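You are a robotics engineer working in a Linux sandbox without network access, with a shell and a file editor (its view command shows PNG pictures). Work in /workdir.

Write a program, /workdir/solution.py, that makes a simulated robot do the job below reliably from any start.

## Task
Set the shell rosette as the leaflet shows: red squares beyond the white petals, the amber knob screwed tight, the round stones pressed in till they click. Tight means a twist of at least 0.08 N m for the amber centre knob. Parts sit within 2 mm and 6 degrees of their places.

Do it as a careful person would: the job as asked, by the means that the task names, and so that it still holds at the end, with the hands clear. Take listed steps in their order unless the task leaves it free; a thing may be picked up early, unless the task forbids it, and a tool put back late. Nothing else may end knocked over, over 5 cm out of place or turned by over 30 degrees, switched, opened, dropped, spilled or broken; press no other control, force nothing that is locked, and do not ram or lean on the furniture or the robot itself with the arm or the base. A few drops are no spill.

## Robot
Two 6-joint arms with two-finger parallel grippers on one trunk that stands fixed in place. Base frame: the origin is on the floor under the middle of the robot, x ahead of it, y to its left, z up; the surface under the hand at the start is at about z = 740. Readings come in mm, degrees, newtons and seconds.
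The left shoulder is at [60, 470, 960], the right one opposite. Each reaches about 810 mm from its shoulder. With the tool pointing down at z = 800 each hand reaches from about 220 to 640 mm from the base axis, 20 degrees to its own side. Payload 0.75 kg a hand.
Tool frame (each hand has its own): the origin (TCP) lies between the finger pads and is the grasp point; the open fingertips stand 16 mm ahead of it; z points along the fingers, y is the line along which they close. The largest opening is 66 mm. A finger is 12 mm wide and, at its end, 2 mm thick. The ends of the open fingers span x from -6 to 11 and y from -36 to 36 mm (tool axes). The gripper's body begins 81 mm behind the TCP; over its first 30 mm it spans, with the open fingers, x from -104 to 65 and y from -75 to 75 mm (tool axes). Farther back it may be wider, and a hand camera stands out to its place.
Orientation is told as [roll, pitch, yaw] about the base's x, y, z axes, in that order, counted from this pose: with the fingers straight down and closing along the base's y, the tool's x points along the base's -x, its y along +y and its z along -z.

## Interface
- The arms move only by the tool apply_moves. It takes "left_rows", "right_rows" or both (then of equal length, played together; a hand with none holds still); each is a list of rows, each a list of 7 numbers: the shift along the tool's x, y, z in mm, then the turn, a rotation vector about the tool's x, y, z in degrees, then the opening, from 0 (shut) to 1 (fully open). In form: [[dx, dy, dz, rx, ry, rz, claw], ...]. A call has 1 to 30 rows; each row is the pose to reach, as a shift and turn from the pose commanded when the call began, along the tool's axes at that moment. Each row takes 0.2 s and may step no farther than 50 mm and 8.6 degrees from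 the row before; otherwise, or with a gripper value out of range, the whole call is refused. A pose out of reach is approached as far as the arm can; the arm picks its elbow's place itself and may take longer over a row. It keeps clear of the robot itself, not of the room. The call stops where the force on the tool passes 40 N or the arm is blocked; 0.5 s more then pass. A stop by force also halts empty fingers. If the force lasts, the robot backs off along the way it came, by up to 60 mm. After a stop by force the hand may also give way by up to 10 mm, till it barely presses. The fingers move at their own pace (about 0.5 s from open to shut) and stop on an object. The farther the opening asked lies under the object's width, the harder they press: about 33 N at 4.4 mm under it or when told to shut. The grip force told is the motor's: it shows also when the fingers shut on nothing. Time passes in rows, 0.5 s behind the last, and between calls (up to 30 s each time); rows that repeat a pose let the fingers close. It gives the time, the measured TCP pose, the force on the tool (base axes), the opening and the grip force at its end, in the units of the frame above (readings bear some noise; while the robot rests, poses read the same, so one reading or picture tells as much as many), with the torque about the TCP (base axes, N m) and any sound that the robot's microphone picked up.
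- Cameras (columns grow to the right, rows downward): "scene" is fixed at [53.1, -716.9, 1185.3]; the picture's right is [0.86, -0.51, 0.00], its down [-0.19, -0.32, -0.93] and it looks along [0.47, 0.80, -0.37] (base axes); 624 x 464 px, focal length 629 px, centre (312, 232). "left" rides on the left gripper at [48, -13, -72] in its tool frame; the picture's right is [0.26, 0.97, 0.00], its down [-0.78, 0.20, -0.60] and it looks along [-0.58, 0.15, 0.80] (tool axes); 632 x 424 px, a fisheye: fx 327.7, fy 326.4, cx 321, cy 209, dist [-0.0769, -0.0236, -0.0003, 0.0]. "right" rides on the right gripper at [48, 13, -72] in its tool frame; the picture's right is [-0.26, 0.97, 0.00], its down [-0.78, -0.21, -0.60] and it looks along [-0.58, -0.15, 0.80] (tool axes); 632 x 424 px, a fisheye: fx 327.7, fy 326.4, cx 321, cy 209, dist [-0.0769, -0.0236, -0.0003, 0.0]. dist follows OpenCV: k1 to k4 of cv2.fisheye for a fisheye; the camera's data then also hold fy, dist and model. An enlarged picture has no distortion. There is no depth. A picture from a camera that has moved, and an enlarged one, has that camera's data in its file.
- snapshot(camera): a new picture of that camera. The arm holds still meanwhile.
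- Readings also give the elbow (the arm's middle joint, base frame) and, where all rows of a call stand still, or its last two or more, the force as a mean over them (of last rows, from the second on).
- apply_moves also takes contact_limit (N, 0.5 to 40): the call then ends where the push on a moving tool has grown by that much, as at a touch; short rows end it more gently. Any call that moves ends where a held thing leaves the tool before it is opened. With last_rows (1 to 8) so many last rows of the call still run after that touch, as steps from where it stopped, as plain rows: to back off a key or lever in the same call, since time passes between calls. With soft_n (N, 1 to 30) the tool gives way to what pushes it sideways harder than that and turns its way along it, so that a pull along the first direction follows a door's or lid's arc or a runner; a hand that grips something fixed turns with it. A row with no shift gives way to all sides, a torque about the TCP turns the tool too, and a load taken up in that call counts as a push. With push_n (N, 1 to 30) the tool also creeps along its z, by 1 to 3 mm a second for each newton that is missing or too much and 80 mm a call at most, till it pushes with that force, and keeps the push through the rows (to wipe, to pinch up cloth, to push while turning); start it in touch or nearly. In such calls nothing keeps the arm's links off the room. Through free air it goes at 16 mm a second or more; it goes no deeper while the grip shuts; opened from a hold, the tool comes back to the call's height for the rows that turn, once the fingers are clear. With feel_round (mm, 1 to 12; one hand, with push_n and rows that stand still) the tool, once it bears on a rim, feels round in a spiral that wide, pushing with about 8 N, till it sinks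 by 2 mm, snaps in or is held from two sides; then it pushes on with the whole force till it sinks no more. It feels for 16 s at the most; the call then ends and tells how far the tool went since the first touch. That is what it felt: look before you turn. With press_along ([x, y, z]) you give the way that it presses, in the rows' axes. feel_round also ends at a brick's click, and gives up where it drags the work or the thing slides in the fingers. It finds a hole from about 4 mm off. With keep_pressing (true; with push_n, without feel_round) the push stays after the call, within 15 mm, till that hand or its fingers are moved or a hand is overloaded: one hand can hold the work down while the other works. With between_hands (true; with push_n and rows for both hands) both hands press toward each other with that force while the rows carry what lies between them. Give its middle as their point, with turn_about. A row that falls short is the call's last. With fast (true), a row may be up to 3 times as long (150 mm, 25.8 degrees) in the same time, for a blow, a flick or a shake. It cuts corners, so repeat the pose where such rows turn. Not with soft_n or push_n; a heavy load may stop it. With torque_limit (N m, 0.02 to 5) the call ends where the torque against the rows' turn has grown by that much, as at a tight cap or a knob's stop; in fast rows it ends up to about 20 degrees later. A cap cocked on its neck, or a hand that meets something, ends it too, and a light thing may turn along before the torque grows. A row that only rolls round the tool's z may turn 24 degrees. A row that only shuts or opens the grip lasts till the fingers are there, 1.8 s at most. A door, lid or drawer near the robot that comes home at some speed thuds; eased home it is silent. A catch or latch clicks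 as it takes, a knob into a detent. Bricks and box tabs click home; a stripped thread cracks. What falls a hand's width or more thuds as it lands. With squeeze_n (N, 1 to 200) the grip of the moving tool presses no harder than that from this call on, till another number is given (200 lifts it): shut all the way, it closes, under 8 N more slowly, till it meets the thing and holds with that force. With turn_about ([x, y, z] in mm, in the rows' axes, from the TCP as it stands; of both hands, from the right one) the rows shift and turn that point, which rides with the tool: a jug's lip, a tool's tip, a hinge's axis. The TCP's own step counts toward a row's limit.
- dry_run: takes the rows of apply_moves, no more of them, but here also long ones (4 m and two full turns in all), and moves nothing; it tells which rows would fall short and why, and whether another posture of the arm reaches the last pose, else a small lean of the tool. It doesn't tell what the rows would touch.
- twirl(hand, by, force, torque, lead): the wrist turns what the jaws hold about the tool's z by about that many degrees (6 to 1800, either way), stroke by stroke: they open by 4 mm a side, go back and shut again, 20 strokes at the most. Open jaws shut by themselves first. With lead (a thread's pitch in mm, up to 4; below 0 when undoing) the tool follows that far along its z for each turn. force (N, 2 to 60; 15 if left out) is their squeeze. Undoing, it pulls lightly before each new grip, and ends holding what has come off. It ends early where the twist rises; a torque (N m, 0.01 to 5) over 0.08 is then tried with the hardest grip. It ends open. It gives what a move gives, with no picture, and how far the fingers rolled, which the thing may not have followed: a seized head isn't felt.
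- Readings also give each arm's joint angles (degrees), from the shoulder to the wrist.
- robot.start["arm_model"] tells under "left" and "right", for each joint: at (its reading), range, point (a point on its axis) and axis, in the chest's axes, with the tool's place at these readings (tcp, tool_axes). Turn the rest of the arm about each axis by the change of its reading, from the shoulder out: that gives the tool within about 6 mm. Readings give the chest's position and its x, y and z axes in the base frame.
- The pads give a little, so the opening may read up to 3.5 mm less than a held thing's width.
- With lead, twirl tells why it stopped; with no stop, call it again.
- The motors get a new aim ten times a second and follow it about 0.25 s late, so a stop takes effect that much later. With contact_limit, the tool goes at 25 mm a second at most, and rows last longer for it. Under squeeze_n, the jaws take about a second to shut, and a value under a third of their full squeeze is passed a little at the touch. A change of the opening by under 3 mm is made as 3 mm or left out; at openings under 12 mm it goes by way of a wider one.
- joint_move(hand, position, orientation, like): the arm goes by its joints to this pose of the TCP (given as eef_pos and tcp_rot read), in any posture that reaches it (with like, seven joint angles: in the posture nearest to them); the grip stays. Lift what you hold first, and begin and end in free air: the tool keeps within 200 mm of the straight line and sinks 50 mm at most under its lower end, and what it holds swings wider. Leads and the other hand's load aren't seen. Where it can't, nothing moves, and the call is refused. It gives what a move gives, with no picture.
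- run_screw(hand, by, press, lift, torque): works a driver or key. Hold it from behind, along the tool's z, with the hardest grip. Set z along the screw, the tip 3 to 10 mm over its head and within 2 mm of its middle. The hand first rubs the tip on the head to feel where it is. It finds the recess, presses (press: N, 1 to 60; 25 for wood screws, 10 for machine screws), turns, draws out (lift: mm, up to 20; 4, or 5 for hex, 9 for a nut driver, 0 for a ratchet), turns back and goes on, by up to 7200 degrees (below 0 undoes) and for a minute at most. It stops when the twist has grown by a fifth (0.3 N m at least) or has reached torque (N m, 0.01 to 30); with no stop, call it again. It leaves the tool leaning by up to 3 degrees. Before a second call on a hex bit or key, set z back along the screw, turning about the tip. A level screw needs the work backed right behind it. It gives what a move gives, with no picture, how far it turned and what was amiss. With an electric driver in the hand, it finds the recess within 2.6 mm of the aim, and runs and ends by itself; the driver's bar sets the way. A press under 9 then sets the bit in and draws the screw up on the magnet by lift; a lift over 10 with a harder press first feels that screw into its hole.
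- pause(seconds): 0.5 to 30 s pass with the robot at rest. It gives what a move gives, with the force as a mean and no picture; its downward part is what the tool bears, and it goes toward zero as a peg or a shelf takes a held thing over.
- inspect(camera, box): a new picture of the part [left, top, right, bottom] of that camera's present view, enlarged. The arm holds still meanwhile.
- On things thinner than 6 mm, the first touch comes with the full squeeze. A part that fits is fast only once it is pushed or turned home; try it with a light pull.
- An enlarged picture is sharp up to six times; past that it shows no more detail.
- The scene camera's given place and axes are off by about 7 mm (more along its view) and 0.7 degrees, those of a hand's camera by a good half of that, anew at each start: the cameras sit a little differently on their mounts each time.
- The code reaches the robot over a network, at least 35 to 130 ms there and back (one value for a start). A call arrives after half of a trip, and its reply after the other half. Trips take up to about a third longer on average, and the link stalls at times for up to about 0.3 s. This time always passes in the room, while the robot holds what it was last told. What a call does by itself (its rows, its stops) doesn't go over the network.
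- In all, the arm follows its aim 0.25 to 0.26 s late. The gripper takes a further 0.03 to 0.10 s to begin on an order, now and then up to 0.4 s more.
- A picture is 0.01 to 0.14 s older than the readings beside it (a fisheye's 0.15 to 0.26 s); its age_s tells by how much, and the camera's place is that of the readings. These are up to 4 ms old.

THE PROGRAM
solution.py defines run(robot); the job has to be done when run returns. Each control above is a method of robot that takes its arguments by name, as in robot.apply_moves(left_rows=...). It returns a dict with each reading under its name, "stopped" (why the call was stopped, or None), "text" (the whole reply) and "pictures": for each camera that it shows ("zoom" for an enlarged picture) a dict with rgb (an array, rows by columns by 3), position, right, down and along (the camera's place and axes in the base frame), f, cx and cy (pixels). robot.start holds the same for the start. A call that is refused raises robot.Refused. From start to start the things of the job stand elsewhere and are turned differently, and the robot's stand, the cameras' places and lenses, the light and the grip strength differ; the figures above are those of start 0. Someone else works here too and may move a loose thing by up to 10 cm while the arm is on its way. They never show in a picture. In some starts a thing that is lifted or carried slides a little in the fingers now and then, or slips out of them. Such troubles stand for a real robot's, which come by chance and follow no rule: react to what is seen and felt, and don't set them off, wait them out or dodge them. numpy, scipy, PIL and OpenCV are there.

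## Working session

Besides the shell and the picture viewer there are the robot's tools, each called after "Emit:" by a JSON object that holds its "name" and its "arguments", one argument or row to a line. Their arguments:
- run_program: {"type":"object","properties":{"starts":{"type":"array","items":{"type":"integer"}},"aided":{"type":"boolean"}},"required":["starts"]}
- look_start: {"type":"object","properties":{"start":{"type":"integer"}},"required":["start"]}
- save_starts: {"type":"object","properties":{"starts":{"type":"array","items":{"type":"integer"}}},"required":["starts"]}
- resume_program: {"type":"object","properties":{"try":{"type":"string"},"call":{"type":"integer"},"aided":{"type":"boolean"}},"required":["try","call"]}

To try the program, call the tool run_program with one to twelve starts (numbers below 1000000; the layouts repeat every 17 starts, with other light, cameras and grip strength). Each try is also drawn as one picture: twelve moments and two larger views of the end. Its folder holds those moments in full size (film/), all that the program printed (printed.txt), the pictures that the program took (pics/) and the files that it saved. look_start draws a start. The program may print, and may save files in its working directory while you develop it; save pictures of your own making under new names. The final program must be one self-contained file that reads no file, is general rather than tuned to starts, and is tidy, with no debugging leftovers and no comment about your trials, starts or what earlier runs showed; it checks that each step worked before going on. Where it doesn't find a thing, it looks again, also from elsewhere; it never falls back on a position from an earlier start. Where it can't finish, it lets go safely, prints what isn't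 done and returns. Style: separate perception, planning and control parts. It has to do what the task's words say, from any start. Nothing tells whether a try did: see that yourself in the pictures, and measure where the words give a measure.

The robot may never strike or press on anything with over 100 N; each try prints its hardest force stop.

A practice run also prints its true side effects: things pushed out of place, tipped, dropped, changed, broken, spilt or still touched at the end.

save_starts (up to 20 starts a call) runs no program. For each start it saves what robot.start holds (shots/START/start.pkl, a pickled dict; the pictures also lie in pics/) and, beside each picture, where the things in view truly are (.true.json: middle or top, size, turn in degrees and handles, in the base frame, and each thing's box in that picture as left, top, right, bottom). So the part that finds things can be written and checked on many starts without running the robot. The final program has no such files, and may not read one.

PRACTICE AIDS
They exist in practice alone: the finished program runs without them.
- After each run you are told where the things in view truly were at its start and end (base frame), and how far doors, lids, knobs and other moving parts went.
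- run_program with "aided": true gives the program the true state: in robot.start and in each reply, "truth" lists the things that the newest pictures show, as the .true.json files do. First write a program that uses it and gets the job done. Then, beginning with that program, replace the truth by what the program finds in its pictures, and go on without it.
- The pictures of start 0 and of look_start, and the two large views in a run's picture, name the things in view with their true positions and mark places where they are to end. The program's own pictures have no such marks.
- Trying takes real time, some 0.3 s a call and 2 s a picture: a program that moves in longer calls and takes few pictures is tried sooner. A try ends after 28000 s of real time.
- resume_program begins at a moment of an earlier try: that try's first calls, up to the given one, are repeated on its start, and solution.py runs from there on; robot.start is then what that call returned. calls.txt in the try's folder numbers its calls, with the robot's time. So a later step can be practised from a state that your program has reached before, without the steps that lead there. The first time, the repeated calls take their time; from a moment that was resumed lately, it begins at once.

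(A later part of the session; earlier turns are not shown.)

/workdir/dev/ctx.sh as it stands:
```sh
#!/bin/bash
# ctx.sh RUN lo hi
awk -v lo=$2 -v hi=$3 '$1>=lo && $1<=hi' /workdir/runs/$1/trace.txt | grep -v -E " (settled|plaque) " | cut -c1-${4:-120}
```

Emit:
{"name": "run_program", "arguments": {
  "starts": [62,64,65,66,67,68,69,70,71,72,73,74],
  "aided": true
}}

```text
start 62: the program ran to its end; ended at 1728 s after 900 calls; force stops 0; side effects: none; picture: runs/039_start62/film.png
truly, at the start (base frame, mm): round plaque middle [491.0, 80.0, 764.0], turned -6.0 degrees; white shell petal middle [424.0, 439.0, 755.0], turned 77.0 degrees; red square stone middle [438.0, -168.0, 757.0], turned 95.0 degrees; pink shell petal middle [381.0, 276.0, 757.0], turned -138.0 degrees; blue square stone middle [382.0, -57.0, 757.0], turned -106.0 degrees; white shell petal middle [382.0, 350.0, 757.0], turned 24.0 degrees; red square stone middle [368.0, -172.0, 757.0], turned 109.0 degrees; pink shell petal middle [512.0, 298.0, 757.0], turned -74.0 degrees; blue square stone middle [522.0, -61.0, 757.0], turned -78.0 degrees; white shell petal middle [483.0, 410.0, 757.0], turned 4.0 degrees; red square stone middle [556.0, -133.0, 757.0], turned -30.0 degrees; pink shell petal middle [461.0, 273.0, 757.0], turned -76.0 degrees; blue square stone middle [411.0, -103.0, 757.0], turned 58.0 degrees; teal round stone middle [321.0, 294.0, 757.0], turned -91.0 degrees; teal round stone middle [284.0, 240.0, 757.0], turned 73.0 degrees; teal round stone middle [318.0, 180.0, 757.0], turned -91.0 degrees
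truly, at the end (base frame, mm): round plaque middle [493.0, 80.0, 764.0], turned -7.0 degrees; white shell petal middle [532.0, 97.0, 777.0], turned 23.0 degrees; red square stone middle [427.0, 129.0, 777.0], turned -172.0 degrees; pink shell petal middle [497.0, 123.0, 777.0], turned 83.0 degrees; blue square stone middle [502.0, 162.0, 777.0], turned 38.0 degrees; white shell petal middle [458.0, 106.0, 777.0], turned 143.0 degrees; red square stone middle [482.0, -1.0, 777.0], turned 128.0 degrees; pink shell petal middle [527.0, 55.0, 777.0], turned -37.0 degrees; blue square stone middle [558.0, 31.0, 777.0], turned -82.0 degrees; white shell petal middle [488.0, 38.0, 777.0], turned -97.0 degrees; red square stone middle [567.0, 113.0, 777.0], turned -22.0 degrees; pink shell petal middle [453.0, 64.0, 777.0], turned -157.0 degrees; blue square stone middle [417.0, 48.0, 777.0], turned 68.0 degrees; teal round stone middle [447.0, 20.0, 777.0], turned -110.0 degrees; teal round stone middle [522.0, 11.0, 777.0], turned -81.0 degrees; teal round stone middle [417.0, 90.0, 777.0], turned -93.0 degrees
Setback: the white petal sits badly in the fingers.
Setback: the teal round stone doesn't go home.
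Setback: the teal round stone doesn't go home.
The rosette is set.
real 1193

start 64: the program ran to its end; ended at 1741 s after 892 calls; force stops 0; side effects: none; picture: runs/039_start64/film.png
truly, at the start (base frame, mm): round plaque middle [480.0, 27.0, 764.0], turned -90.0 degrees; white shell petal middle [465.0, 282.0, 757.0], turned 5.0 degrees; red square stone middle [460.0, -218.0, 757.0], turned -84.0 degrees; pink shell petal middle [412.0, 182.0, 757.0], turned 114.0 degrees; blue square stone middle [407.0, -139.0, 757.0], turned 32.0 degrees; white shell petal middle [436.0, 352.0, 753.0], turned 88.0 degrees; red square stone middle [424.0, -234.0, 757.0], turned -108.0 degrees; pink shell petal middle [579.0, 186.0, 757.0], turned -149.0 degrees; blue square stone middle [581.0, -153.0, 757.0], turned -75.0 degrees; white shell petal middle [615.0, 318.0, 753.0], turned -23.0 degrees; red square stone middle [568.0, -224.0, 757.0], turned 176.0 degrees; pink shell petal middle [465.0, 207.0, 757.0], turned 175.0 degrees; blue square stone middle [531.0, -117.0, 757.0], turned -31.0 degrees; teal round stone middle [305.0, 206.0, 757.0], turned 0.0 degrees; teal round stone middle [290.0, 157.0, 757.0], turned 84.0 degrees; teal round stone middle [285.0, 97.0, 757.0], turned -55.0 degrees
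truly, at the end (base frame, mm): round plaque middle [480.0, 26.0, 764.0], turned -88.0 degrees; white shell petal middle [458.0, 62.0, 777.0], turned 121.0 degrees; red square stone middle [441.0, -47.0, 777.0], turned -74.0 degrees; pink shell petal middle [437.0, 25.0, 777.0], turned -178.0 degrees; blue square stone middle [522.0, -45.0, 777.0], turned -13.0 degrees; white shell petal middle [522.0, 27.0, 777.0], turned 2.0 degrees; red square stone middle [436.0, 95.0, 777.0], turned -103.0 degrees; pink shell petal middle [502.0, -11.0, 777.0], turned -58.0 degrees; blue square stone middle [519.0, 98.0, 777.0], turned -73.0 degrees; white shell petal middle [459.0, -12.0, 777.0], turned -119.0 degrees; red square stone middle [561.0, 28.0, 777.0], turned -133.0 degrees; pink shell petal middle [500.0, 64.0, 777.0], turned 61.0 degrees; blue square stone middle [398.0, 23.0, 777.0], turned -43.0 degrees; teal round stone middle [482.0, -50.0, 777.0], turned 140.0 degrees; teal round stone middle [413.0, 62.0, 777.0], turned 72.0 degrees; teal round stone middle [545.0, 65.0, 777.0], turned -35.0 degrees
Setback: the arm was stopped on its way or lost its load.
Setback: the red square doesn't go home.
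The rosette is set.
real 1185

start 65: the program ran to its end; ended at 1671 s after 876 calls; force stops 0; side effects: none; picture: runs/039_start65/film.png
truly, at the start (base frame, mm): round plaque middle [530.0, 77.0, 764.0], turned -90.0 degrees; white shell petal middle [516.0, 356.0, 757.0], turned 76.0 degrees; red square stone middle [510.0, -168.0, 757.0], turned -84.0 degrees; pink shell petal middle [440.0, 257.0, 757.0], turned -10.0 degrees; blue square stone middle [403.0, -81.0, 757.0], turned 116.0 degrees; white shell petal middle [440.0, 332.0, 757.0], turned 10.0 degrees; red square stone middle [460.0, -198.0, 757.0], turned 117.0 degrees; pink shell petal middle [659.0, 247.0, 754.0], turned -38.0 degrees; blue square stone middle [623.0, -93.0, 757.0], turned -134.0 degrees; white shell petal middle [603.0, 309.0, 757.0], turned -39.0 degrees; red square stone middle [628.0, -255.0, 749.0], turned 37.0 degrees; pink shell petal middle [515.0, 257.0, 757.0], turned 175.0 degrees; blue square stone middle [561.0, -146.0, 757.0], turned 174.0 degrees; teal round stone middle [352.0, 272.0, 757.0], turned 26.0 degrees; teal round stone middle [351.0, 206.0, 757.0], turned 15.0 degrees; teal round stone middle [346.0, 148.0, 757.0], turned 24.0 degrees
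truly, at the end (base frame, mm): round plaque middle [531.0, 79.0, 764.0], turned -91.0 degrees; white shell petal middle [574.0, 78.0, 777.0], turned -1.0 degrees; red square stone middle [489.0, 9.0, 777.0], turned -76.0 degrees; pink shell petal middle [553.0, 115.0, 777.0], turned 60.0 degrees; blue square stone middle [571.0, 7.0, 777.0], turned 164.0 degrees; white shell petal middle [510.0, 116.0, 777.0], turned 119.0 degrees; red square stone middle [491.0, 150.0, 777.0], turned 164.0 degrees; pink shell petal middle [552.0, 41.0, 777.0], turned -61.0 degrees; blue square stone middle [573.0, 149.0, 777.0], turned -166.0 degrees; white shell petal middle [509.0, 42.0, 777.0], turned -121.0 degrees; red square stone middle [613.0, 77.0, 777.0], turned -46.0 degrees; pink shell petal middle [489.0, 79.0, 777.0], turned 179.0 degrees; blue square stone middle [449.0, 79.0, 777.0], turned -136.0 degrees; teal round stone middle [530.0, 3.0, 777.0], turned 93.0 degrees; teal round stone middle [465.0, 42.0, 777.0], turned 7.0 degrees; teal round stone middle [532.0, 155.0, 777.0], turned 48.0 degrees
The rosette is set.
real 1110

start 66: the program ran to its end; ended at 1723 s after 872 calls; force stops 0; side effects: none; picture: runs/039_start66/film.png
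truly, at the start (base frame, mm): round plaque middle [500.0, -41.0, 764.0], turned -92.0 degrees; white shell petal middle [450.0, 293.0, 747.0], turned 0.0 degrees; red square stone middle [494.0, -266.0, 757.0], turned 40.0 degrees; pink shell petal middle [376.0, 118.0, 757.0], turned -22.0 degrees; blue square stone middle [408.0, -200.0, 757.0], turned -61.0 degrees; white shell petal middle [358.0, 237.0, 757.0], turned 44.0 degrees; red square stone middle [404.0, -250.0, 757.0], turned 34.0 degrees; pink shell petal middle [564.0, 155.0, 757.0], turned -150.0 degrees; blue square stone middle [532.0, -225.0, 757.0], turned -75.0 degrees; white shell petal middle [542.0, 243.0, 757.0], turned 159.0 degrees; red square stone middle [528.0, -327.0, 757.0], turned -133.0 degrees; pink shell petal middle [442.0, 114.0, 757.0], turned 31.0 degrees; blue square stone middle [497.0, -227.0, 757.0], turned 110.0 degrees; teal round stone middle [313.0, 135.0, 757.0], turned -89.0 degrees; teal round stone middle [299.0, 84.0, 757.0], turned -124.0 degrees; teal round stone middle [326.0, -8.0, 757.0], turned 90.0 degrees
truly, at the end (base frame, mm): round plaque middle [500.0, -39.0, 764.0], turned -87.0 degrees; white shell petal middle [543.0, -37.0, 777.0], turned 3.0 degrees; red square stone middle [455.0, 30.0, 777.0], turned 78.0 degrees; pink shell petal middle [520.0, -1.0, 777.0], turned 63.0 degrees; blue square stone middle [418.0, -43.0, 777.0], turned -42.0 degrees; white shell petal middle [477.0, -3.0, 777.0], turned 124.0 degrees; red square stone middle [463.0, -112.0, 777.0], turned 18.0 degrees; pink shell petal middle [458.0, -41.0, 777.0], turned -177.0 degrees; blue square stone middle [537.0, 35.0, 777.0], turned -72.0 degrees; white shell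 petal middle [481.0, -77.0, 777.0], turned -118.0 degrees; red square stone middle [582.0, -34.0, 777.0], turned -132.0 degrees; pink shell petal middle [524.0, -74.0, 777.0], turned -57.0 degrees; blue square stone middle [545.0, -108.0, 777.0], turned 168.0 degrees; teal round stone middle [433.0, -4.0, 777.0], turned -98.0 degrees; teal round stone middle [496.0, 37.0, 777.0], turned -118.0 degrees; teal round stone middle [437.0, -80.0, 777.0], turned 121.0 degrees
Setback: the pink petal doesn't lie as it was seen.
Setback: the pink petal isn't where it was seen.
The rosette is set.
real 1148

start 67: the program ran to its end; ended at 1811 s after 839 calls; force stops 1, the hardest at 40 N; side effects: none; picture: runs/039_start67/film.png
truly, at the start (base frame, mm): round plaque middle [531.0, -8.0, 764.0], turned -90.0 degrees; white shell petal middle [517.0, 247.0, 757.0], turned 5.0 degrees; red square stone middle [562.0, -346.0, 747.0], turned 4.0 degrees; pink shell petal middle [442.0, 173.0, 757.0], turned -10.0 degrees; blue square stone middle [474.0, -221.0, 757.0], turned -115.0 degrees; white shell petal middle [438.0, 275.0, 757.0], turned 113.0 degrees; red square stone middle [413.0, -274.0, 757.0], turned 159.0 degrees; pink shell petal middle [632.0, 146.0, 757.0], turned -4.0 degrees; blue square stone middle [587.0, -168.0, 757.0], turned 120.0 degrees; white shell petal middle [583.0, 191.0, 757.0], turned -149.0 degrees; red square stone middle [587.0, -279.0, 757.0], turned -114.0 degrees; pink shell petal middle [517.0, 172.0, 757.0], turned 175.0 degrees; blue square stone middle [502.0, -179.0, 757.0], turned -86.0 degrees; teal round stone middle [372.0, 163.0, 757.0], turned -90.0 degrees; teal round stone middle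 [391.0, 114.0, 757.0], turned -19.0 degrees; teal round stone middle [386.0, 58.0, 757.0], turned -27.0 degrees
truly, at the end (base frame, mm): round plaque middle [450.0, -132.0, 764.0], turned -94.0 degrees; white shell petal middle [426.0, -168.0, 777.0], turned -124.0 degrees; red square stone middle [562.0, -346.0, 747.0], turned 4.0 degrees; pink shell petal middle [474.0, -97.0, 777.0], turned 57.0 degrees; blue square stone middle [352.0, -304.0, 757.0], turned 32.0 degrees; white shell petal middle [493.0, -135.0, 777.0], turned -3.0 degrees; red square stone middle [413.0, -274.0, 757.0], turned 159.0 degrees; pink shell petal middle [469.0, -171.0, 777.0], turned -63.0 degrees; blue square stone middle [586.0, -167.0, 757.0], turned 120.0 degrees; white shell petal middle [431.0, -94.0, 777.0], turned 116.0 degrees; red square stone middle [587.0, -278.0, 757.0], turned -114.0 degrees; pink shell petal middle [407.0, -129.0, 777.0], turned 176.0 degrees; blue square stone middle [520.0, -277.0, 757.0], turned -58.0 degrees; teal round stone middle [455.0, -57.0, 777.0], turned -88.0 degrees; teal round stone middle [518.0, -99.0, 777.0], turned 20.0 degrees; teal round stone middle [382.0, -166.0, 777.0], turned -22.0 degrees
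Setback: the pink petal isn't where it was seen.
Setback: the amber knob doesn't lie as it was seen.
Setback: the teal round stone isn't where it was seen.
Setback: the teal round stone doesn't lie as it was seen.
Setback: the teal round stone doesn't lie as it was seen.
Setback: the teal round stone doesn't lie as it was seen.
Setback: the teal round stone doesn't lie as it was seen.
Setback: the teal round stone doesn't lie as it was seen.
Setback: the teal round stone doesn't lie as it was seen.
Setback: the teal round stone doesn't lie as it was seen.
Setback: the teal round stone doesn't lie as it was seen.
Setback: the teal round stone doesn't lie as it was seen.
Setback: the teal round stone doesn't lie as it was seen.
Setback: the fingers don't get down round their aim.
Setback: the teal round stone isn't where it was seen.
enough
real 1173

start 68: the program ran to its end; ended at 1864 s after 947 calls; force stops 0; side effects: none; picture: runs/039_start68/film.png
truly, at the start (base frame, mm): round plaque middle [480.0, 35.0, 764.0], turned -91.0 degrees; white shell petal middle [447.0, 304.0, 757.0], turned 28.0 degrees; red square stone middle [499.0, -203.0, 757.0], turned 156.0 degrees; pink shell petal middle [375.0, 183.0, 757.0], turned 178.0 degrees; blue square stone middle [390.0, -97.0, 757.0], turned -70.0 degrees; white shell petal middle [358.0, 278.0, 757.0], turned -176.0 degrees; red square stone middle [383.0, -266.0, 757.0], turned -121.0 degrees; pink shell petal middle [551.0, 190.0, 757.0], turned -59.0 degrees; blue square stone middle [553.0, -134.0, 757.0], turned -77.0 degrees; white shell petal middle [581.0, 249.0, 757.0], turned 47.0 degrees; red square stone middle [516.0, -313.0, 747.0], turned -7.0 degrees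; pink shell petal middle [435.0, 211.0, 757.0], turned -24.0 degrees; blue square stone middle [462.0, -116.0, 757.0], turned 70.0 degrees; teal round stone middle [324.0, 237.0, 757.0], turned -94.0 degrees; teal round stone middle [321.0, 150.0, 757.0], turned -91.0 degrees; teal round stone middle [289.0, 108.0, 757.0], turned 10.0 degrees
truly, at the end (base frame, mm): round plaque middle [532.0, 6.0, 764.0], turned -97.0 degrees; white shell petal middle [574.0, 2.0, 777.0], turned -7.0 degrees; red square stone middle [482.0, -59.0, 777.0], turned 98.0 degrees; pink shell petal middle [489.0, 11.0, 777.0], turned 174.0 degrees; blue square stone middle [580.0, 72.0, 777.0], turned -172.0 degrees; white shell petal middle [514.0, 46.0, 777.0], turned 113.0 degrees; red square stone middle [499.0, 81.0, 777.0], turned -22.0 degrees; pink shell petal middle [548.0, -33.0, 777.0], turned -67.0 degrees; blue square stone middle [564.0, -69.0, 777.0], turned -22.0 degrees; white shell petal middle [506.0, -28.0, 777.0], turned -127.0 degrees; red square stone middle [613.0, -3.0, 777.0], turned 38.0 degrees; pink shell petal middle [557.0, 41.0, 777.0], turned 54.0 degrees; blue square stone middle [450.0, 15.0, 777.0], turned 128.0 degrees; teal round stone middle [602.0, 36.0, 777.0], turned -99.0 degrees; teal round stone middle [540.0, 82.0, 777.0], turned -90.0 degrees; teal round stone middle [471.0, 52.0, 777.0], turned 8.0 degrees
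Setback: the plaque isn't where it was seen.
The rosette is set.
real 1221

start 69: the program ran to its end; ended at 1876 s after 986 calls; force stops 0; side effects: none; picture: runs/039_start69/film.png
truly, at the start (base frame, mm): round plaque middle [530.0, -23.0, 764.0], turned -90.0 degrees; white shell petal middle [515.0, 232.0, 757.0], turned 5.0 degrees; red square stone middle [505.0, -245.0, 757.0], turned 140.0 degrees; pink shell petal middle [455.0, 139.0, 757.0], turned -115.0 degrees; blue square stone middle [468.0, -226.0, 757.0], turned 100.0 degrees; white shell petal middle [440.0, 232.0, 757.0], turned 10.0 degrees; red square stone middle [435.0, -360.0, 747.0], turned 162.0 degrees; pink shell petal middle [621.0, 124.0, 757.0], turned -30.0 degrees; blue square stone middle [584.0, -181.0, 757.0], turned 90.0 degrees; white shell petal middle [594.0, 205.0, 757.0], turned -29.0 degrees; red square stone middle [614.0, -296.0, 757.0], turned 45.0 degrees; pink shell petal middle [515.0, 157.0, 757.0], turned 175.0 degrees; blue square stone middle [510.0, -203.0, 757.0], turned -91.0 degrees; teal round stone middle [393.0, 104.0, 757.0], turned 167.0 degrees; teal round stone middle [300.0, 66.0, 747.0], turned -107.0 degrees; teal round stone middle [314.0, 23.0, 750.0], turned 87.0 degrees
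truly, at the end (base frame, mm): round plaque middle [535.0, -36.0, 764.0], turned -93.0 degrees; white shell petal middle [577.0, -38.0, 777.0], turned -2.0 degrees; red square stone middle [491.0, -104.0, 777.0], turned 102.0 degrees; pink shell petal middle [558.0, 0.0, 777.0], turned 58.0 degrees; blue square stone middle [572.0, -109.0, 777.0], turned 162.0 degrees; white shell petal middle [511.0, -72.0, 777.0], turned -124.0 degrees; red square stone middle [497.0, 37.0, 777.0], turned 162.0 degrees; pink shell petal middle [554.0, -74.0, 777.0], turned -62.0 degrees; blue square stone middle [579.0, 33.0, 777.0], turned 102.0 degrees; white shell petal middle [515.0, 2.0, 777.0], turned 118.0 degrees; red square stone middle [616.0, -40.0, 777.0], turned 42.0 degrees; pink shell petal middle [492.0, -34.0, 777.0], turned 176.0 degrees; blue square stone middle [453.0, -32.0, 777.0], turned -48.0 degrees; teal round stone middle [539.0, 40.0, 777.0], turned -168.0 degrees; teal round stone middle [599.0, -77.0, 777.0], turned 31.0 degrees; teal round stone middle [602.0, -1.0, 777.0], turned -95.0 degrees
Setback: the pink petal isn't where it was seen.
Setback: the pink petal slipped from the fingers.
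The rosette is set.
real 1208

start 70: the program ran to its end; ended at 1786 s after 886 calls; force stops 0; side effects: none; picture: runs/039_start70/film.png
truly, at the start (base frame, mm): round plaque middle [556.0, -1.0, 764.0], turned -96.0 degrees; white shell petal middle [514.0, 261.0, 757.0], turned 43.0 degrees; red square stone middle [530.0, -224.0, 757.0], turned -68.0 degrees; pink shell petal middle [443.0, 192.0, 757.0], turned 26.0 degrees; blue square stone middle [459.0, -204.0, 757.0], turned -87.0 degrees; white shell petal middle [410.0, 271.0, 757.0], turned 69.0 degrees; red square stone middle [406.0, -276.0, 757.0], turned 113.0 degrees; pink shell petal middle [610.0, 243.0, 757.0], turned 163.0 degrees; blue square stone middle [568.0, -179.0, 757.0], turned -44.0 degrees; white shell petal middle [609.0, 326.0, 757.0], turned 86.0 degrees; red square stone middle [587.0, -275.0, 757.0], turned 87.0 degrees; pink shell petal middle [515.0, 207.0, 757.0], turned 175.0 degrees; blue square stone middle [505.0, -183.0, 757.0], turned 34.0 degrees; teal round stone middle [386.0, 184.0, 757.0], turned -163.0 degrees; teal round stone middle [312.0, 152.0, 750.0], turned 97.0 degrees; teal round stone middle [387.0, 135.0, 757.0], turned 63.0 degrees
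truly, at the end (base frame, mm): round plaque middle [565.0, 11.0, 764.0], turned -91.0 degrees; white shell petal middle [544.0, 48.0, 777.0], turned 120.0 degrees; red square stone middle [522.0, -59.0, 777.0], turned -76.0 degrees; pink shell petal middle [585.0, -27.0, 777.0], turned -61.0 degrees; blue square stone middle [604.0, -61.0, 777.0], turned -16.0 degrees; white shell petal middle [543.0, -26.0, 777.0], turned -121.0 degrees; red square stone middle [524.0, 82.0, 777.0], turned 164.0 degrees; pink shell petal middle [586.0, 48.0, 777.0], turned 59.0 degrees; blue square stone middle [606.0, 81.0, 777.0], turned -76.0 degrees; white shell petal middle [607.0, 10.0, 777.0], turned 0.0 degrees; red square stone middle [647.0, 9.0, 777.0], turned 134.0 degrees; pink shell petal middle [522.0, 11.0, 777.0], turned 179.0 degrees; blue square stone middle [483.0, 11.0, 777.0], turned 44.0 degrees; teal round stone middle [500.0, 50.0, 777.0], turned -161.0 degrees; teal round stone middle [566.0, 87.0, 777.0], turned 141.0 degrees; teal round stone middle [630.0, -28.0, 777.0], turned 149.0 degrees
Setback: the teal round stone doesn't lie as it was seen.
The rosette is set.
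real 1179

start 71: the program ran to its end; ended at 1913 s after 986 calls; force stops 0; side effects: none; picture: runs/039_start71/film.png
truly, at the start (base frame, mm): round plaque middle [556.0, 55.0, 764.0], turned 179.0 degrees; white shell petal middle [477.0, 358.0, 757.0], turned 13.0 degrees; red square stone middle [484.0, -204.0, 757.0], turned -130.0 degrees; pink shell petal middle [417.0, 272.0, 757.0], turned 171.0 degrees; blue square stone middle [404.0, -96.0, 757.0], turned 124.0 degrees; white shell petal middle [439.0, 312.0, 757.0], turned 9.0 degrees; red square stone middle [419.0, -246.0, 757.0], turned -125.0 degrees; pink shell petal middle [591.0, 277.0, 757.0], turned 96.0 degrees; blue square stone middle [600.0, -100.0, 757.0], turned -160.0 degrees; white shell petal middle [564.0, 370.0, 756.0], turned 112.0 degrees; red square stone middle [531.0, -245.0, 757.0], turned -14.0 degrees; pink shell petal middle [524.0, 262.0, 757.0], turned 168.0 degrees; blue square stone middle [451.0, -113.0, 757.0], turned 178.0 degrees; teal round stone middle [355.0, 168.0, 757.0], turned 179.0 degrees; teal round stone middle [332.0, 115.0, 757.0], turned 166.0 degrees; teal round stone middle [388.0, 95.0, 757.0], turned 133.0 degrees
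truly, at the end (base frame, mm): round plaque middle [563.0, 62.0, 764.0], turned 179.0 degrees; white shell petal middle [564.0, 104.0, 777.0], turned 89.0 degrees; red square stone middle [492.0, 22.0, 777.0], turned -106.0 degrees; pink shell petal middle [526.0, 84.0, 777.0], turned 149.0 degrees; blue square stone middle [562.0, -20.0, 777.0], turned 134.0 degrees; white shell petal middle [526.0, 41.0, 777.0], turned -151.0 degrees; red square stone middle [633.0, 19.0, 777.0], turned -166.0 degrees; pink shell petal middle [601.0, 82.0, 777.0], turned 29.0 degrees; blue square stone middle [493.0, 103.0, 777.0], turned -76.0 degrees; white shell petal middle [600.0, 40.0, 777.0], turned -31.0 degrees; red square stone middle [564.0, 143.0, 777.0], turned 44.0 degrees; pink shell petal middle [563.0, 19.0, 777.0], turned -90.0 degrees; blue square stone middle [634.0, 101.0, 777.0], turned 74.0 degrees; teal round stone middle [487.0, 63.0, 777.0], turned 178.0 degrees; teal round stone middle [602.0, 127.0, 777.0], turned -166.0 degrees; teal round stone middle [526.0, 128.0, 777.0], turned -101.0 degrees
Setback: the pink petal can't be set as it is held.
Setback: the teal round stone doesn't go home.
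Setback: the teal round stone doesn't go home.
The rosette is set.
real 1265

start 72: the program ran to its end; ended at 2020 s after 975 calls; force stops 0; side effects: none; picture: runs/039_start72/film.png
truly, at the start (base frame, mm): round plaque middle [483.0, 21.0, 764.0], turned -17.0 degrees; white shell petal middle [467.0, 342.0, 757.0], turned 103.0 degrees; red square stone middle [421.0, -241.0, 757.0], turned -74.0 degrees; pink shell petal middle [403.0, 218.0, 757.0], turned -12.0 degrees; blue square stone middle [368.0, -164.0, 757.0], turned 39.0 degrees; white shell petal middle [406.0, 293.0, 757.0], turned 8.0 degrees; red square stone middle [348.0, -202.0, 757.0], turned 118.0 degrees; pink shell petal middle [575.0, 249.0, 757.0], turned 94.0 degrees; blue square stone middle [489.0, -159.0, 757.0], turned 177.0 degrees; white shell petal middle [555.0, 317.0, 757.0], turned -132.0 degrees; red square stone middle [559.0, -258.0, 757.0], turned -31.0 degrees; pink shell petal middle [471.0, 196.0, 757.0], turned 176.0 degrees; blue square stone middle [427.0, -153.0, 757.0], turned 55.0 degrees; teal round stone middle [330.0, 245.0, 757.0], turned -6.0 degrees; teal round stone middle [304.0, 170.0, 757.0], turned -119.0 degrees; teal round stone middle [314.0, 113.0, 757.0], turned -51.0 degrees
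truly, at the end (base frame, mm): round plaque middle [483.0, 18.0, 764.0], turned -16.0 degrees; white shell petal middle [471.0, -23.0, 777.0], turned -106.0 degrees; red square stone middle [425.0, 76.0, 777.0], turned -1.0 degrees; pink shell petal middle [494.0, 59.0, 777.0], turned 74.0 degrees; blue square stone middle [540.0, -41.0, 777.0], turned 89.0 degrees; white shell petal middle [453.0, 49.0, 777.0], turned 134.0 degrees; red square stone middle [460.0, -61.0, 777.0], turned 119.0 degrees; pink shell petal middle [512.0, -12.0, 777.0], turned -46.0 degrees; blue square stone middle [504.0, 97.0, 777.0], turned -151.0 degrees; white shell petal middle [524.0, 29.0, 777.0], turned 15.0 degrees; red square stone middle [562.0, 38.0, 777.0], turned -31.0 degrees; pink shell petal middle [441.0, 8.0, 777.0], turned -165.0 degrees; blue square stone middle [404.0, -2.0, 777.0], turned 59.0 degrees; teal round stone middle [502.0, -55.0, 777.0], turned -155.0 degrees; teal round stone middle [428.0, -35.0, 777.0], turned -114.0 degrees; teal round stone middle [464.0, 92.0, 777.0], turned -54.0 degrees
Setback: the teal round stone doesn't go home.
Setback: the teal round stone doesn't go home.
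Setback: the teal round stone doesn't go home.
Setback: the teal round stone doesn't go home.
Setback: the teal round stone doesn't go home.
Setback: the teal round stone doesn't go home.
The rosette is set.
real 1297

start 73: the program ran to its end; ended at 1646 s after 820 calls; force stops 0; side effects: none; picture: runs/039_start73/film.png
truly, at the start (base frame, mm): round plaque middle [480.0, 127.0, 764.0], turned -90.0 degrees; white shell petal middle [455.0, 376.0, 757.0], turned 55.0 degrees; red square stone middle [519.0, -145.0, 757.0], turned 8.0 degrees; pink shell petal middle [359.0, 319.0, 757.0], turned -100.0 degrees; blue square stone middle [440.0, -74.0, 757.0], turned 56.0 degrees; white shell petal middle [360.0, 390.0, 757.0], turned 144.0 degrees; red square stone middle [399.0, -170.0, 757.0], turned -31.0 degrees; pink shell petal middle [552.0, 335.0, 757.0], turned -144.0 degrees; blue square stone middle [556.0, -65.0, 757.0], turned -150.0 degrees; white shell petal middle [613.0, 355.0, 747.0], turned 88.0 degrees; red square stone middle [555.0, -175.0, 757.0], turned 123.0 degrees; pink shell petal middle [465.0, 307.0, 757.0], turned 175.0 degrees; blue square stone middle [460.0, -26.0, 757.0], turned -28.0 degrees; teal round stone middle [265.0, 299.0, 747.0], turned 27.0 degrees; teal round stone middle [267.0, 217.0, 747.0], turned 124.0 degrees; teal round stone middle [269.0, 171.0, 752.0], turned 177.0 degrees
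truly, at the end (base frame, mm): round plaque middle [481.0, 130.0, 764.0], turned -94.0 degrees; white shell petal middle [457.0, 95.0, 777.0], turned -125.0 degrees; red square stone middle [445.0, 203.0, 777.0], turned 71.0 degrees; pink shell petal middle [505.0, 165.0, 777.0], turned 56.0 degrees; blue square stone middle [399.0, 135.0, 777.0], turned 40.0 degrees; white shell petal middle [463.0, 168.0, 777.0], turned 116.0 degrees; red square stone middle [435.0, 62.0, 777.0], turned -79.0 degrees; pink shell petal middle [500.0, 91.0, 777.0], turned -64.0 degrees; blue square stone middle [516.0, 56.0, 777.0], turned -109.0 degrees; white shell petal middle [524.0, 126.0, 777.0], turned -4.0 degrees; red square stone middle [563.0, 123.0, 777.0], turned 131.0 degrees; pink shell petal middle [438.0, 133.0, 777.0], turned 176.0 degrees; blue square stone middle [527.0, 197.0, 777.0], turned 11.0 degrees; teal round stone middle [475.0, 54.0, 777.0], turned -139.0 degrees; teal round stone middle [418.0, 173.0, 777.0], turned 73.0 degrees; teal round stone middle [413.0, 97.0, 777.0], turned 26.0 degrees
The rosette is set.
real 1128

start 74: the program ran to its end; ended at 1733 s after 881 calls; force stops 0; side effects: none; picture: runs/039_start74/film.png
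truly, at the start (base frame, mm): round plaque middle [480.0, 127.0, 764.0], turned -90.0 degrees; white shell petal middle [465.0, 382.0, 757.0], turned 5.0 degrees; red square stone middle [494.0, -122.0, 757.0], turned -157.0 degrees; pink shell petal middle [390.0, 307.0, 757.0], turned -10.0 degrees; blue square stone middle [390.0, -53.0, 757.0], turned -105.0 degrees; white shell petal middle [386.0, 413.0, 757.0], turned 152.0 degrees; red square stone middle [439.0, -197.0, 747.0], turned -4.0 degrees; pink shell petal middle [576.0, 311.0, 757.0], turned -104.0 degrees; blue square stone middle [513.0, -75.0, 757.0], turned -36.0 degrees; white shell petal middle [586.0, 364.0, 757.0], turned -3.0 degrees; red square stone middle [521.0, -169.0, 757.0], turned -44.0 degrees; pink shell petal middle [465.0, 307.0, 757.0], turned 175.0 degrees; blue square stone middle [467.0, -74.0, 757.0], turned 53.0 degrees; teal round stone middle [336.0, 296.0, 757.0], turned 73.0 degrees; teal round stone middle [282.0, 256.0, 757.0], turned -113.0 degrees; teal round stone middle [263.0, 166.0, 750.0], turned -90.0 degrees
truly, at the end (base frame, mm): round plaque middle [483.0, 130.0, 764.0], turned -92.0 degrees; white shell petal middle [460.0, 95.0, 777.0], turned -123.0 degrees; red square stone middle [439.0, 61.0, 777.0], turned -167.0 degrees; pink shell petal middle [506.0, 167.0, 777.0], turned 58.0 degrees; blue square stone middle [521.0, 58.0, 777.0], turned -107.0 degrees; white shell petal middle [463.0, 169.0, 777.0], turned 118.0 degrees; red square stone middle [444.0, 203.0, 777.0], turned -17.0 degrees; pink shell petal middle [503.0, 93.0, 777.0], turned -62.0 degrees; blue square stone middle [401.0, 133.0, 777.0], turned -47.0 degrees; white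 shell petal middle [526.0, 129.0, 777.0], turned -2.0 degrees; red square stone middle [565.0, 127.0, 777.0], turned -47.0 degrees; pink shell petal middle [440.0, 132.0, 777.0], turned 178.0 degrees; blue square stone middle [527.0, 200.0, 777.0], turned -77.0 degrees; teal round stone middle [419.0, 171.0, 777.0], turned 53.0 degrees; teal round stone middle [416.0, 95.0, 777.0], turned -122.0 degrees; teal round stone middle [547.0, 90.0, 777.0], turned 163.0 degrees
Setback: the arm was stopped on its way or lost its load.
The rosette is set.
real 1166
```

```bash
cd /workdir; bash dev/ctx.sh 039_start67 560 839 125 | grep -v -E "as held|in hand|seat |touch|lowered|sync" | head -110
```

```text
 564 measure teal 1 0.86 0.22 [373.0 -115.0 750.0] [0.0 -0.0 1.0] 0.01
 564 plan left True tilt 30.00 30.00
 569 pick refit [-0.1 -0.0 0.0 -0.0 0.0 0.1] 0.11
 569 SETBACK the teal round stone doesn't lie as it was seen
 571 ==== teal [375.6 -115.3 757.7] 0 4
 576 measure teal 1 0.87 0.41 [374.1 -115.1 749.5] [0.0 -0.0 1.0] 0.00
 576 plan left True tilt 30.00 30.00
 581 pick refit [0.2 0.4 -0.0 -0.0 -0.0 -0.1] 0.10
 581 SETBACK the teal round stone doesn't lie as it was seen
 583 ==== teal [369.3 70.5 755.6] 1 4
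 585 measure teal 1 0.90 0.38 [367.8 70.1 748.3] [0.0 -0.0 1.0] 0.00
 585 plan left True tilt 0.00 0.00
 587 pick refit [0.2 0.0 0.3 0.0 -0.0 -0.5] 0.94
 593 shut 19.50 20.90 [-0.0 0.6 -1.2]
 600 held press 8 [0.0 0.5 1.0] 14.10
 601 held press 13 [0.2 0.4 1.0] 22.00
 604 ==== press left 0.00
 611 !! snap 
 611 press 10 [0.4 0.6 -0.3] 15.60 
 613 ==== teal [418.0 254.8 756.7] 1 3
 615 measure teal 1 0.95 0.34 [417.1 255.4 749.8] [0.0 0.0 1.0] 0.00
 615 plan left True tilt 10.00 10.00
 617 pick refit [0.2 -0.8 0.2 0.0 -0.0 -0.0] 0.94
 620 shut 19.20 20.90 [-0.2 0.7 -0.7]
 628 held press 8 [-0.1 0.2 1.1] 10.70
 629 held press 13 [-0.1 0.3 0.9] 14.90
 632 ==== press left 7.50
 640 press 10 [0.2 0.9 2.2] 15.20 
 641 press 16 [0.1 0.9 2.2] 19.90 
 642 !! snap 
 642 press 21 [0.2 0.7 1.5] 23.90 
 644 ==== teal [374.1 -115.1 756.3] 1 2
 649 measure teal 1 0.92 0.33 [374.1 -114.7 749.8] [0.0 0.0 1.0] 0.01
 649 plan left True tilt 30.00 30.00
 654 pick refit [0.3 -0.1 -0.0 -0.0 0.0 -0.1] 0.10
 654 SETBACK the teal round stone doesn't lie as it was seen
 656 ==== teal [373.0 -115.0 756.8] 1 2
 661 measure teal 1 0.94 0.30 [374.0 -115.3 749.7] [0.0 0.0 1.0] 0.00
 661 plan left True tilt 30.00 30.00
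 666 pick refit [0.0 1.4 -0.1 -0.0 -0.0 0.0] 0.12
 666 SETBACK the teal round stone doesn't lie as it was seen
 668 ==== teal [374.1 -114.7 756.5] 2 2
 672 measure teal 1 0.93 0.35 [373.6 -114.6 749.6] [0.0 0.0 1.0] 0.00
 672 plan left True tilt 30.00 30.00
 677 pick refit [-0.2 -0.0 -0.1 -0.0 -0.0 -0.0] 0.11
 677 SETBACK the teal round stone doesn't lie as it was seen
 679 ==== teal [374.0 -115.3 756.4] 2 2
 683 measure teal 1 0.90 0.38 [373.9 -114.5 749.8] [0.0 -0.0 1.0] 0.00
 683 plan left True tilt 30.00 30.00
 687 pick refit [-0.4 0.1 0.0 -0.0 -0.0 -0.0] 0.08
 687 SETBACK the teal round stone doesn't lie as it was seen
 689 ==== teal [373.9 -114.5 756.6] 3 2
 693 measure teal 1 0.83 0.37 [374.2 -115.2 750.1] [0.0 -0.0 1.0] 0.00
 693 plan left True tilt 30.00 30.00
 697 pick refit [-0.3 0.7 0.1 0.0 -0.0 0.0] 0.11
 697 SETBACK the teal round stone doesn't lie as it was seen
 699 ==== teal [373.6 -114.6 756.4] 3 2
 704 measure teal 1 0.93 0.35 [373.6 -114.4 749.4] [0.0 0.0 1.0] 0.00
 704 plan left True tilt 30.00 30.00
 709 pick refit [-0.5 -0.4 0.0 -0.0 -0.0 0.1] 0.13
 709 SETBACK the teal round stone doesn't lie as it was seen
 711 ==== teal [373.6 -114.4 756.1] 4 2
 716 measure teal 1 0.93 0.34 [374.0 -114.2 749.6] [0.0 -0.0 1.0] 0.00
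 716 plan left True tilt 30.00 30.00
 721 pick refit [0.5 -0.3 -0.0 0.0 -0.0 -0.1] 0.11
 721 SETBACK the teal round stone doesn't lie as it was seen
 723 ==== teal [374.2 -115.2 756.8] 4 2
 727 measure teal 1 0.91 0.36 [374.7 -113.9 749.6] [0.0 -0.0 1.0] 0.00
 727 plan left True tilt 30.00 30.00
 731 pick refit [0.7 -0.3 0.1 -0.0 -0.0 0.0] 0.11
 731 SETBACK the teal round stone doesn't lie as it was seen
 733 ==== teal [374.7 -113.9 756.4] 5 2
 738 measure teal 1 0.92 0.33 [373.7 -115.0 749.4] [0.0 0.0 1.0] 0.01
 738 ==== teal [374.0 -114.2 756.4] 5 2
 740 measure teal 1 0.92 0.32 [373.5 -115.2 749.4] [0.0 0.0 1.0] 0.00
 740 station [-16.0 -240.0 0.0]
 740 ==== blue [523.9 -193.6 757.7] 0 0
 742 measure blue 1 0.94 0.29 [521.4 -193.0 750.7] [-0.0 0.0 1.0] 0.00
 742 plan right False tilt 0.00 0.00
 744 pick refit [-1.2 0.1 -0.0 -0.0 0.0 0.1] 0.96
 748 shut 17.00 17.90 [1.8 0.3 -0.2]
 753 down [-1.0 -2.2 0.0]
 756 station [-16.0 -240.0 0.0]
 756 ==== drag [-16.0 -240.0 0.0] left 40.00
 765 shut 26.50 28 [0.1 -0.1 0.4]
 769 dragged [-0.3 -1.2 -3.0] 26.50 [-7.9 12.7 -1.1]
 774 ==== teal [373.5 -115.2 756.2] 6 2
 779 measure teal 1 0.90 0.21 [359.3 -116.8 750.0] [0.0 -0.0 1.0] 0.00
 779 plan right True tilt 0.00 0.00
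 781 pick refit [0.1 0.1 0.1 -0.0 -0.0 -0.2] 0.85
 788 !! None stopped in row 2 (right hand): the force on the tool passed its limit at 40 N (the reading
 788 unsettled [-1.7 -2.9 0.0] 14.24
 788 SETBACK the fingers don't get down round their aim
 796 ==== blue [494.8 -234.9 757.7] 0 0
 798 measure blue 1 0.56 0.22 [493.6 -256.8 750.5] [0.0 -0.0 1.0] 0.00
 798 plan right False tilt 10.00 10.00
 800 pick refit [-0.0 -0.5 -0.1 -0.0 -0.0 -0.3] 0.83
 803 shut 17.00 17.90 [1.0 0.2 1.0]
 808 down [-1.0 0.1 0.6]
 811 ==== teal [373.7 -115.0 756.2] 6 2
 813 measure teal 1 0.91 0.21 [359.4 -116.6 750.0] [0.0 0.0 1.0] 0.00
 813 plan right True tilt 10.00 10.00
 815 pick refit [0.5 -0.3 -0.1 -0.0 0.0 0.2] 0.72
 818 shut 19.20 20.90 [-0.4 -0.1 0.1]
 827 pushed [-1.2 -0.9 3.2] 5.70 
 828 !! snap 
 828 held press 8 [-0.1 -0.3 1.1] 12.70
 831 ==== teal [359.4 -116.7 756.8] 7 1
 833 measure: no patch
 835 measure: no patch
```

```bash
cd /workdir && n=$(grep -n "go home" runs/039_start72/trace.txt | head -1 | cut -d: -f1); sed -n "$((n-32)),$((n+75))p" runs/039_start72/trace.txt | grep -v -E " (settled|plaque) " | cut -c1-110
```

```text
 521 measure teal 1 0.94 0.34 [327.1 243.8 749.6] [0.0 -0.0 1.0] 0.00
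 521 plan left True tilt 20.00 20.00
 524 pick refit [0.1 -0.2 0.2 0.0 -0.0 0.1] 0.93
 528 shut 19.20 20.90 [1.0 -0.7 -1.0]
 532 in hand [-0.7 -0.0 -1.1 -0.0 0.2 -0.0] 0.89
 532 as held [-55.1 56.0 53.5 13.6 55.7 137.2] [0.7] 0.06 -0.52
 536 lowered [0.2 -0.3 4.0] 9.10 TRUE z 781 tilt 0
 537 pushed [-0.2 0.1 2.1] 6.60 TRUE z 779 tilt 0
 538 held press 8 [-0.2 0.2 1.9] 11.50
 539 held press 13 [-0.4 0.3 1.9] 15.20
 542 ==== press right 7.50
 547 seat teal [0.2 0.0 1.0 -0.2 0.2 0.0] 0.85 TRUE z 779 tilt 0
 551 touch [0.2 0.7 0.8] 6.10 TRUE z 779 tilt 1
 552 press 10 [-0.3 0.3 0.4] 13.00 TRUE z 778 tilt 5
 553 press 16 [-1.3 -0.6 -0.1] 19.20 TRUE z 778 tilt 5
 554 press 21 [-1.6 -1.0 -0.3] 21.00 TRUE z 778 tilt 5
 558 touch [-0.6 -0.2 0.4] 4.00 TRUE z 778 tilt 5
 559 press 10 [-0.5 -0.1 0.1] 12.10 TRUE z 778 tilt 5
 560 press 16 [-0.7 -0.7 -0.1] 18.80 TRUE z 778 tilt 6
 561 press 21 [-0.7 -0.6 -0.3] 22.60 TRUE z 778 tilt 6
 565 touch [-0.6 -0.2 0.6] 4.80 TRUE z 778 tilt 5
 566 press 10 [-1.0 -0.7 0.3] 12.80 TRUE z 778 tilt 5
 567 press 16 [-1.1 -0.5 0.0] 18.70 TRUE z 778 tilt 5
 568 press 21 [-1.2 -0.5 -0.2] 24.40 TRUE z 778 tilt 6
 570 SETBACK the teal round stone doesn't go home
 575 ==== press right 7.50
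 580 seat teal [-0.0 -0.1 0.6 0.0 -0.1 0.1] 0.83 TRUE z 778 tilt 5
 584 touch [-0.8 0.3 0.4] 3.10 TRUE z 778 tilt 5
 585 press 10 [-0.7 0.2 0.0] 15.00 TRUE z 778 tilt 5
 586 press 16 [-0.8 0.1 -0.1] 18.40 TRUE z 778 tilt 6
 587 press 21 [-0.9 0.0 -0.2] 22.70 TRUE z 778 tilt 6
 591 touch [-0.5 0.3 0.8] 3.60 TRUE z 778 tilt 6
 592 press 10 [-0.8 -0.8 0.2] 10.00 TRUE z 778 tilt 6
 593 press 16 [-0.7 -1.0 -0.1] 19.40 TRUE z 778 tilt 6
 594 press 21 [-0.9 -0.9 -0.2] 22.20 TRUE z 778 tilt 6
 596 SETBACK the teal round stone doesn't go home
 601 ==== press right 7.50
 606 seat teal [0.2 0.1 1.0 0.1 0.2 0.2] 0.83 TRUE z 779 tilt 0
 611 touch [0.4 1.0 1.3] 4.40 TRUE z 779 tilt 0
 612 press 10 [-0.4 -0.3 -0.1] 15.60 TRUE z 778 tilt 6
 613 press 16 [-0.4 -0.4 -0.2] 16.50 TRUE z 778 tilt 6
 614 press 21 [-0.4 -0.5 -0.4] 23.10 TRUE z 778 tilt 6
 618 touch [-0.4 1.0 1.2] 3.30 TRUE z 779 tilt 0
 619 press 10 [-1.7 0.4 0.4] 10.90 TRUE z 778 tilt 5
 620 press 16 [-2.0 -0.7 0.0] 20.60 TRUE z 778 tilt 5
 621 press 21 [-1.9 -0.8 -0.2] 24.70 TRUE z 778 tilt 5
 623 SETBACK the teal round stone doesn't go home
 628 ==== teal [450.1 -18.0 776.7] 1 2
 630 measure teal 1 0.90 0.27 [450.1 -19.1 771.3] [0.0 -0.0 1.0] 0.00
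 630 ==== press right 7.50
 635 seat teal [0.2 0.1 0.9 -0.4 0.1 0.0] 0.84 TRUE z 779 tilt 0
 640 touch [-0.1 0.0 1.1] 5.10 TRUE z 779 tilt 0
 641 !! snap 
 641 press 10 [-0.6 -1.0 -0.6] 11.50 TRUE z 777 tilt 3
 643 ==== teal [284.5 -81.2 757.7] 0 1
 645 measure teal 1 0.93 0.26 [282.3 -82.5 749.8] [0.0 0.0 1.0] 0.01
 645 plan left True tilt 19.99 20.00
 650 pick refit [0.7 -1.4 0.9 0.0 -0.0 0.1] 0.90
 654 shut 19.20 20.90 [0.2 -0.8 1.0]
 657 in hand [-0.1 0.0 -0.0 0.0 0.0 -0.0] 0.88
 657 as held [-43.6 53.6 57.8 -3.2 48.4 7.2] [0.1] -0.46 1.31
 660 lowered [0.5 0.4 3.6] 4.60 
 661 pushed [0.2 0.2 3.4] 8.00 
 662 held press 8 [-0.5 0.6 2.7] 9.70
 663 held press 13 [-0.6 0.8 2.6] 13.70
 666 ==== press left 12.50
 668 seat teal [0.5 -0.4 1.7 0.9 0.6 -0.0] 0.70 
 672 touch [0.1 -0.9 3.4] 5.80 
 673 press 10 [-0.4 -0.0 3.3] 15.70 
 674 press 16 [-2.4 2.6 1.2] 17.60 
 675 press 21 [-2.2 2.5 0.9] 26.50 
 682 touch [2.0 -0.9 2.5] 9.50 
 683 press 10 [-1.5 1.8 2.0] 13.30 
 684 press 16 [-1.9 2.1 1.7] 19.00 
 685 press 21 [-1.9 2.0 1.5] 26.50 
 689 touch [0.9 -1.2 2.0] 4.40 
 690 press 10 [-0.4 0.7 1.8] 14.30 
 691 press 16 [-2.3 2.8 1.0] 20.80 
 692 press 21 [-2.1 2.7 0.8] 28.50 
 694 SETBACK the teal round stone doesn't go home
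```

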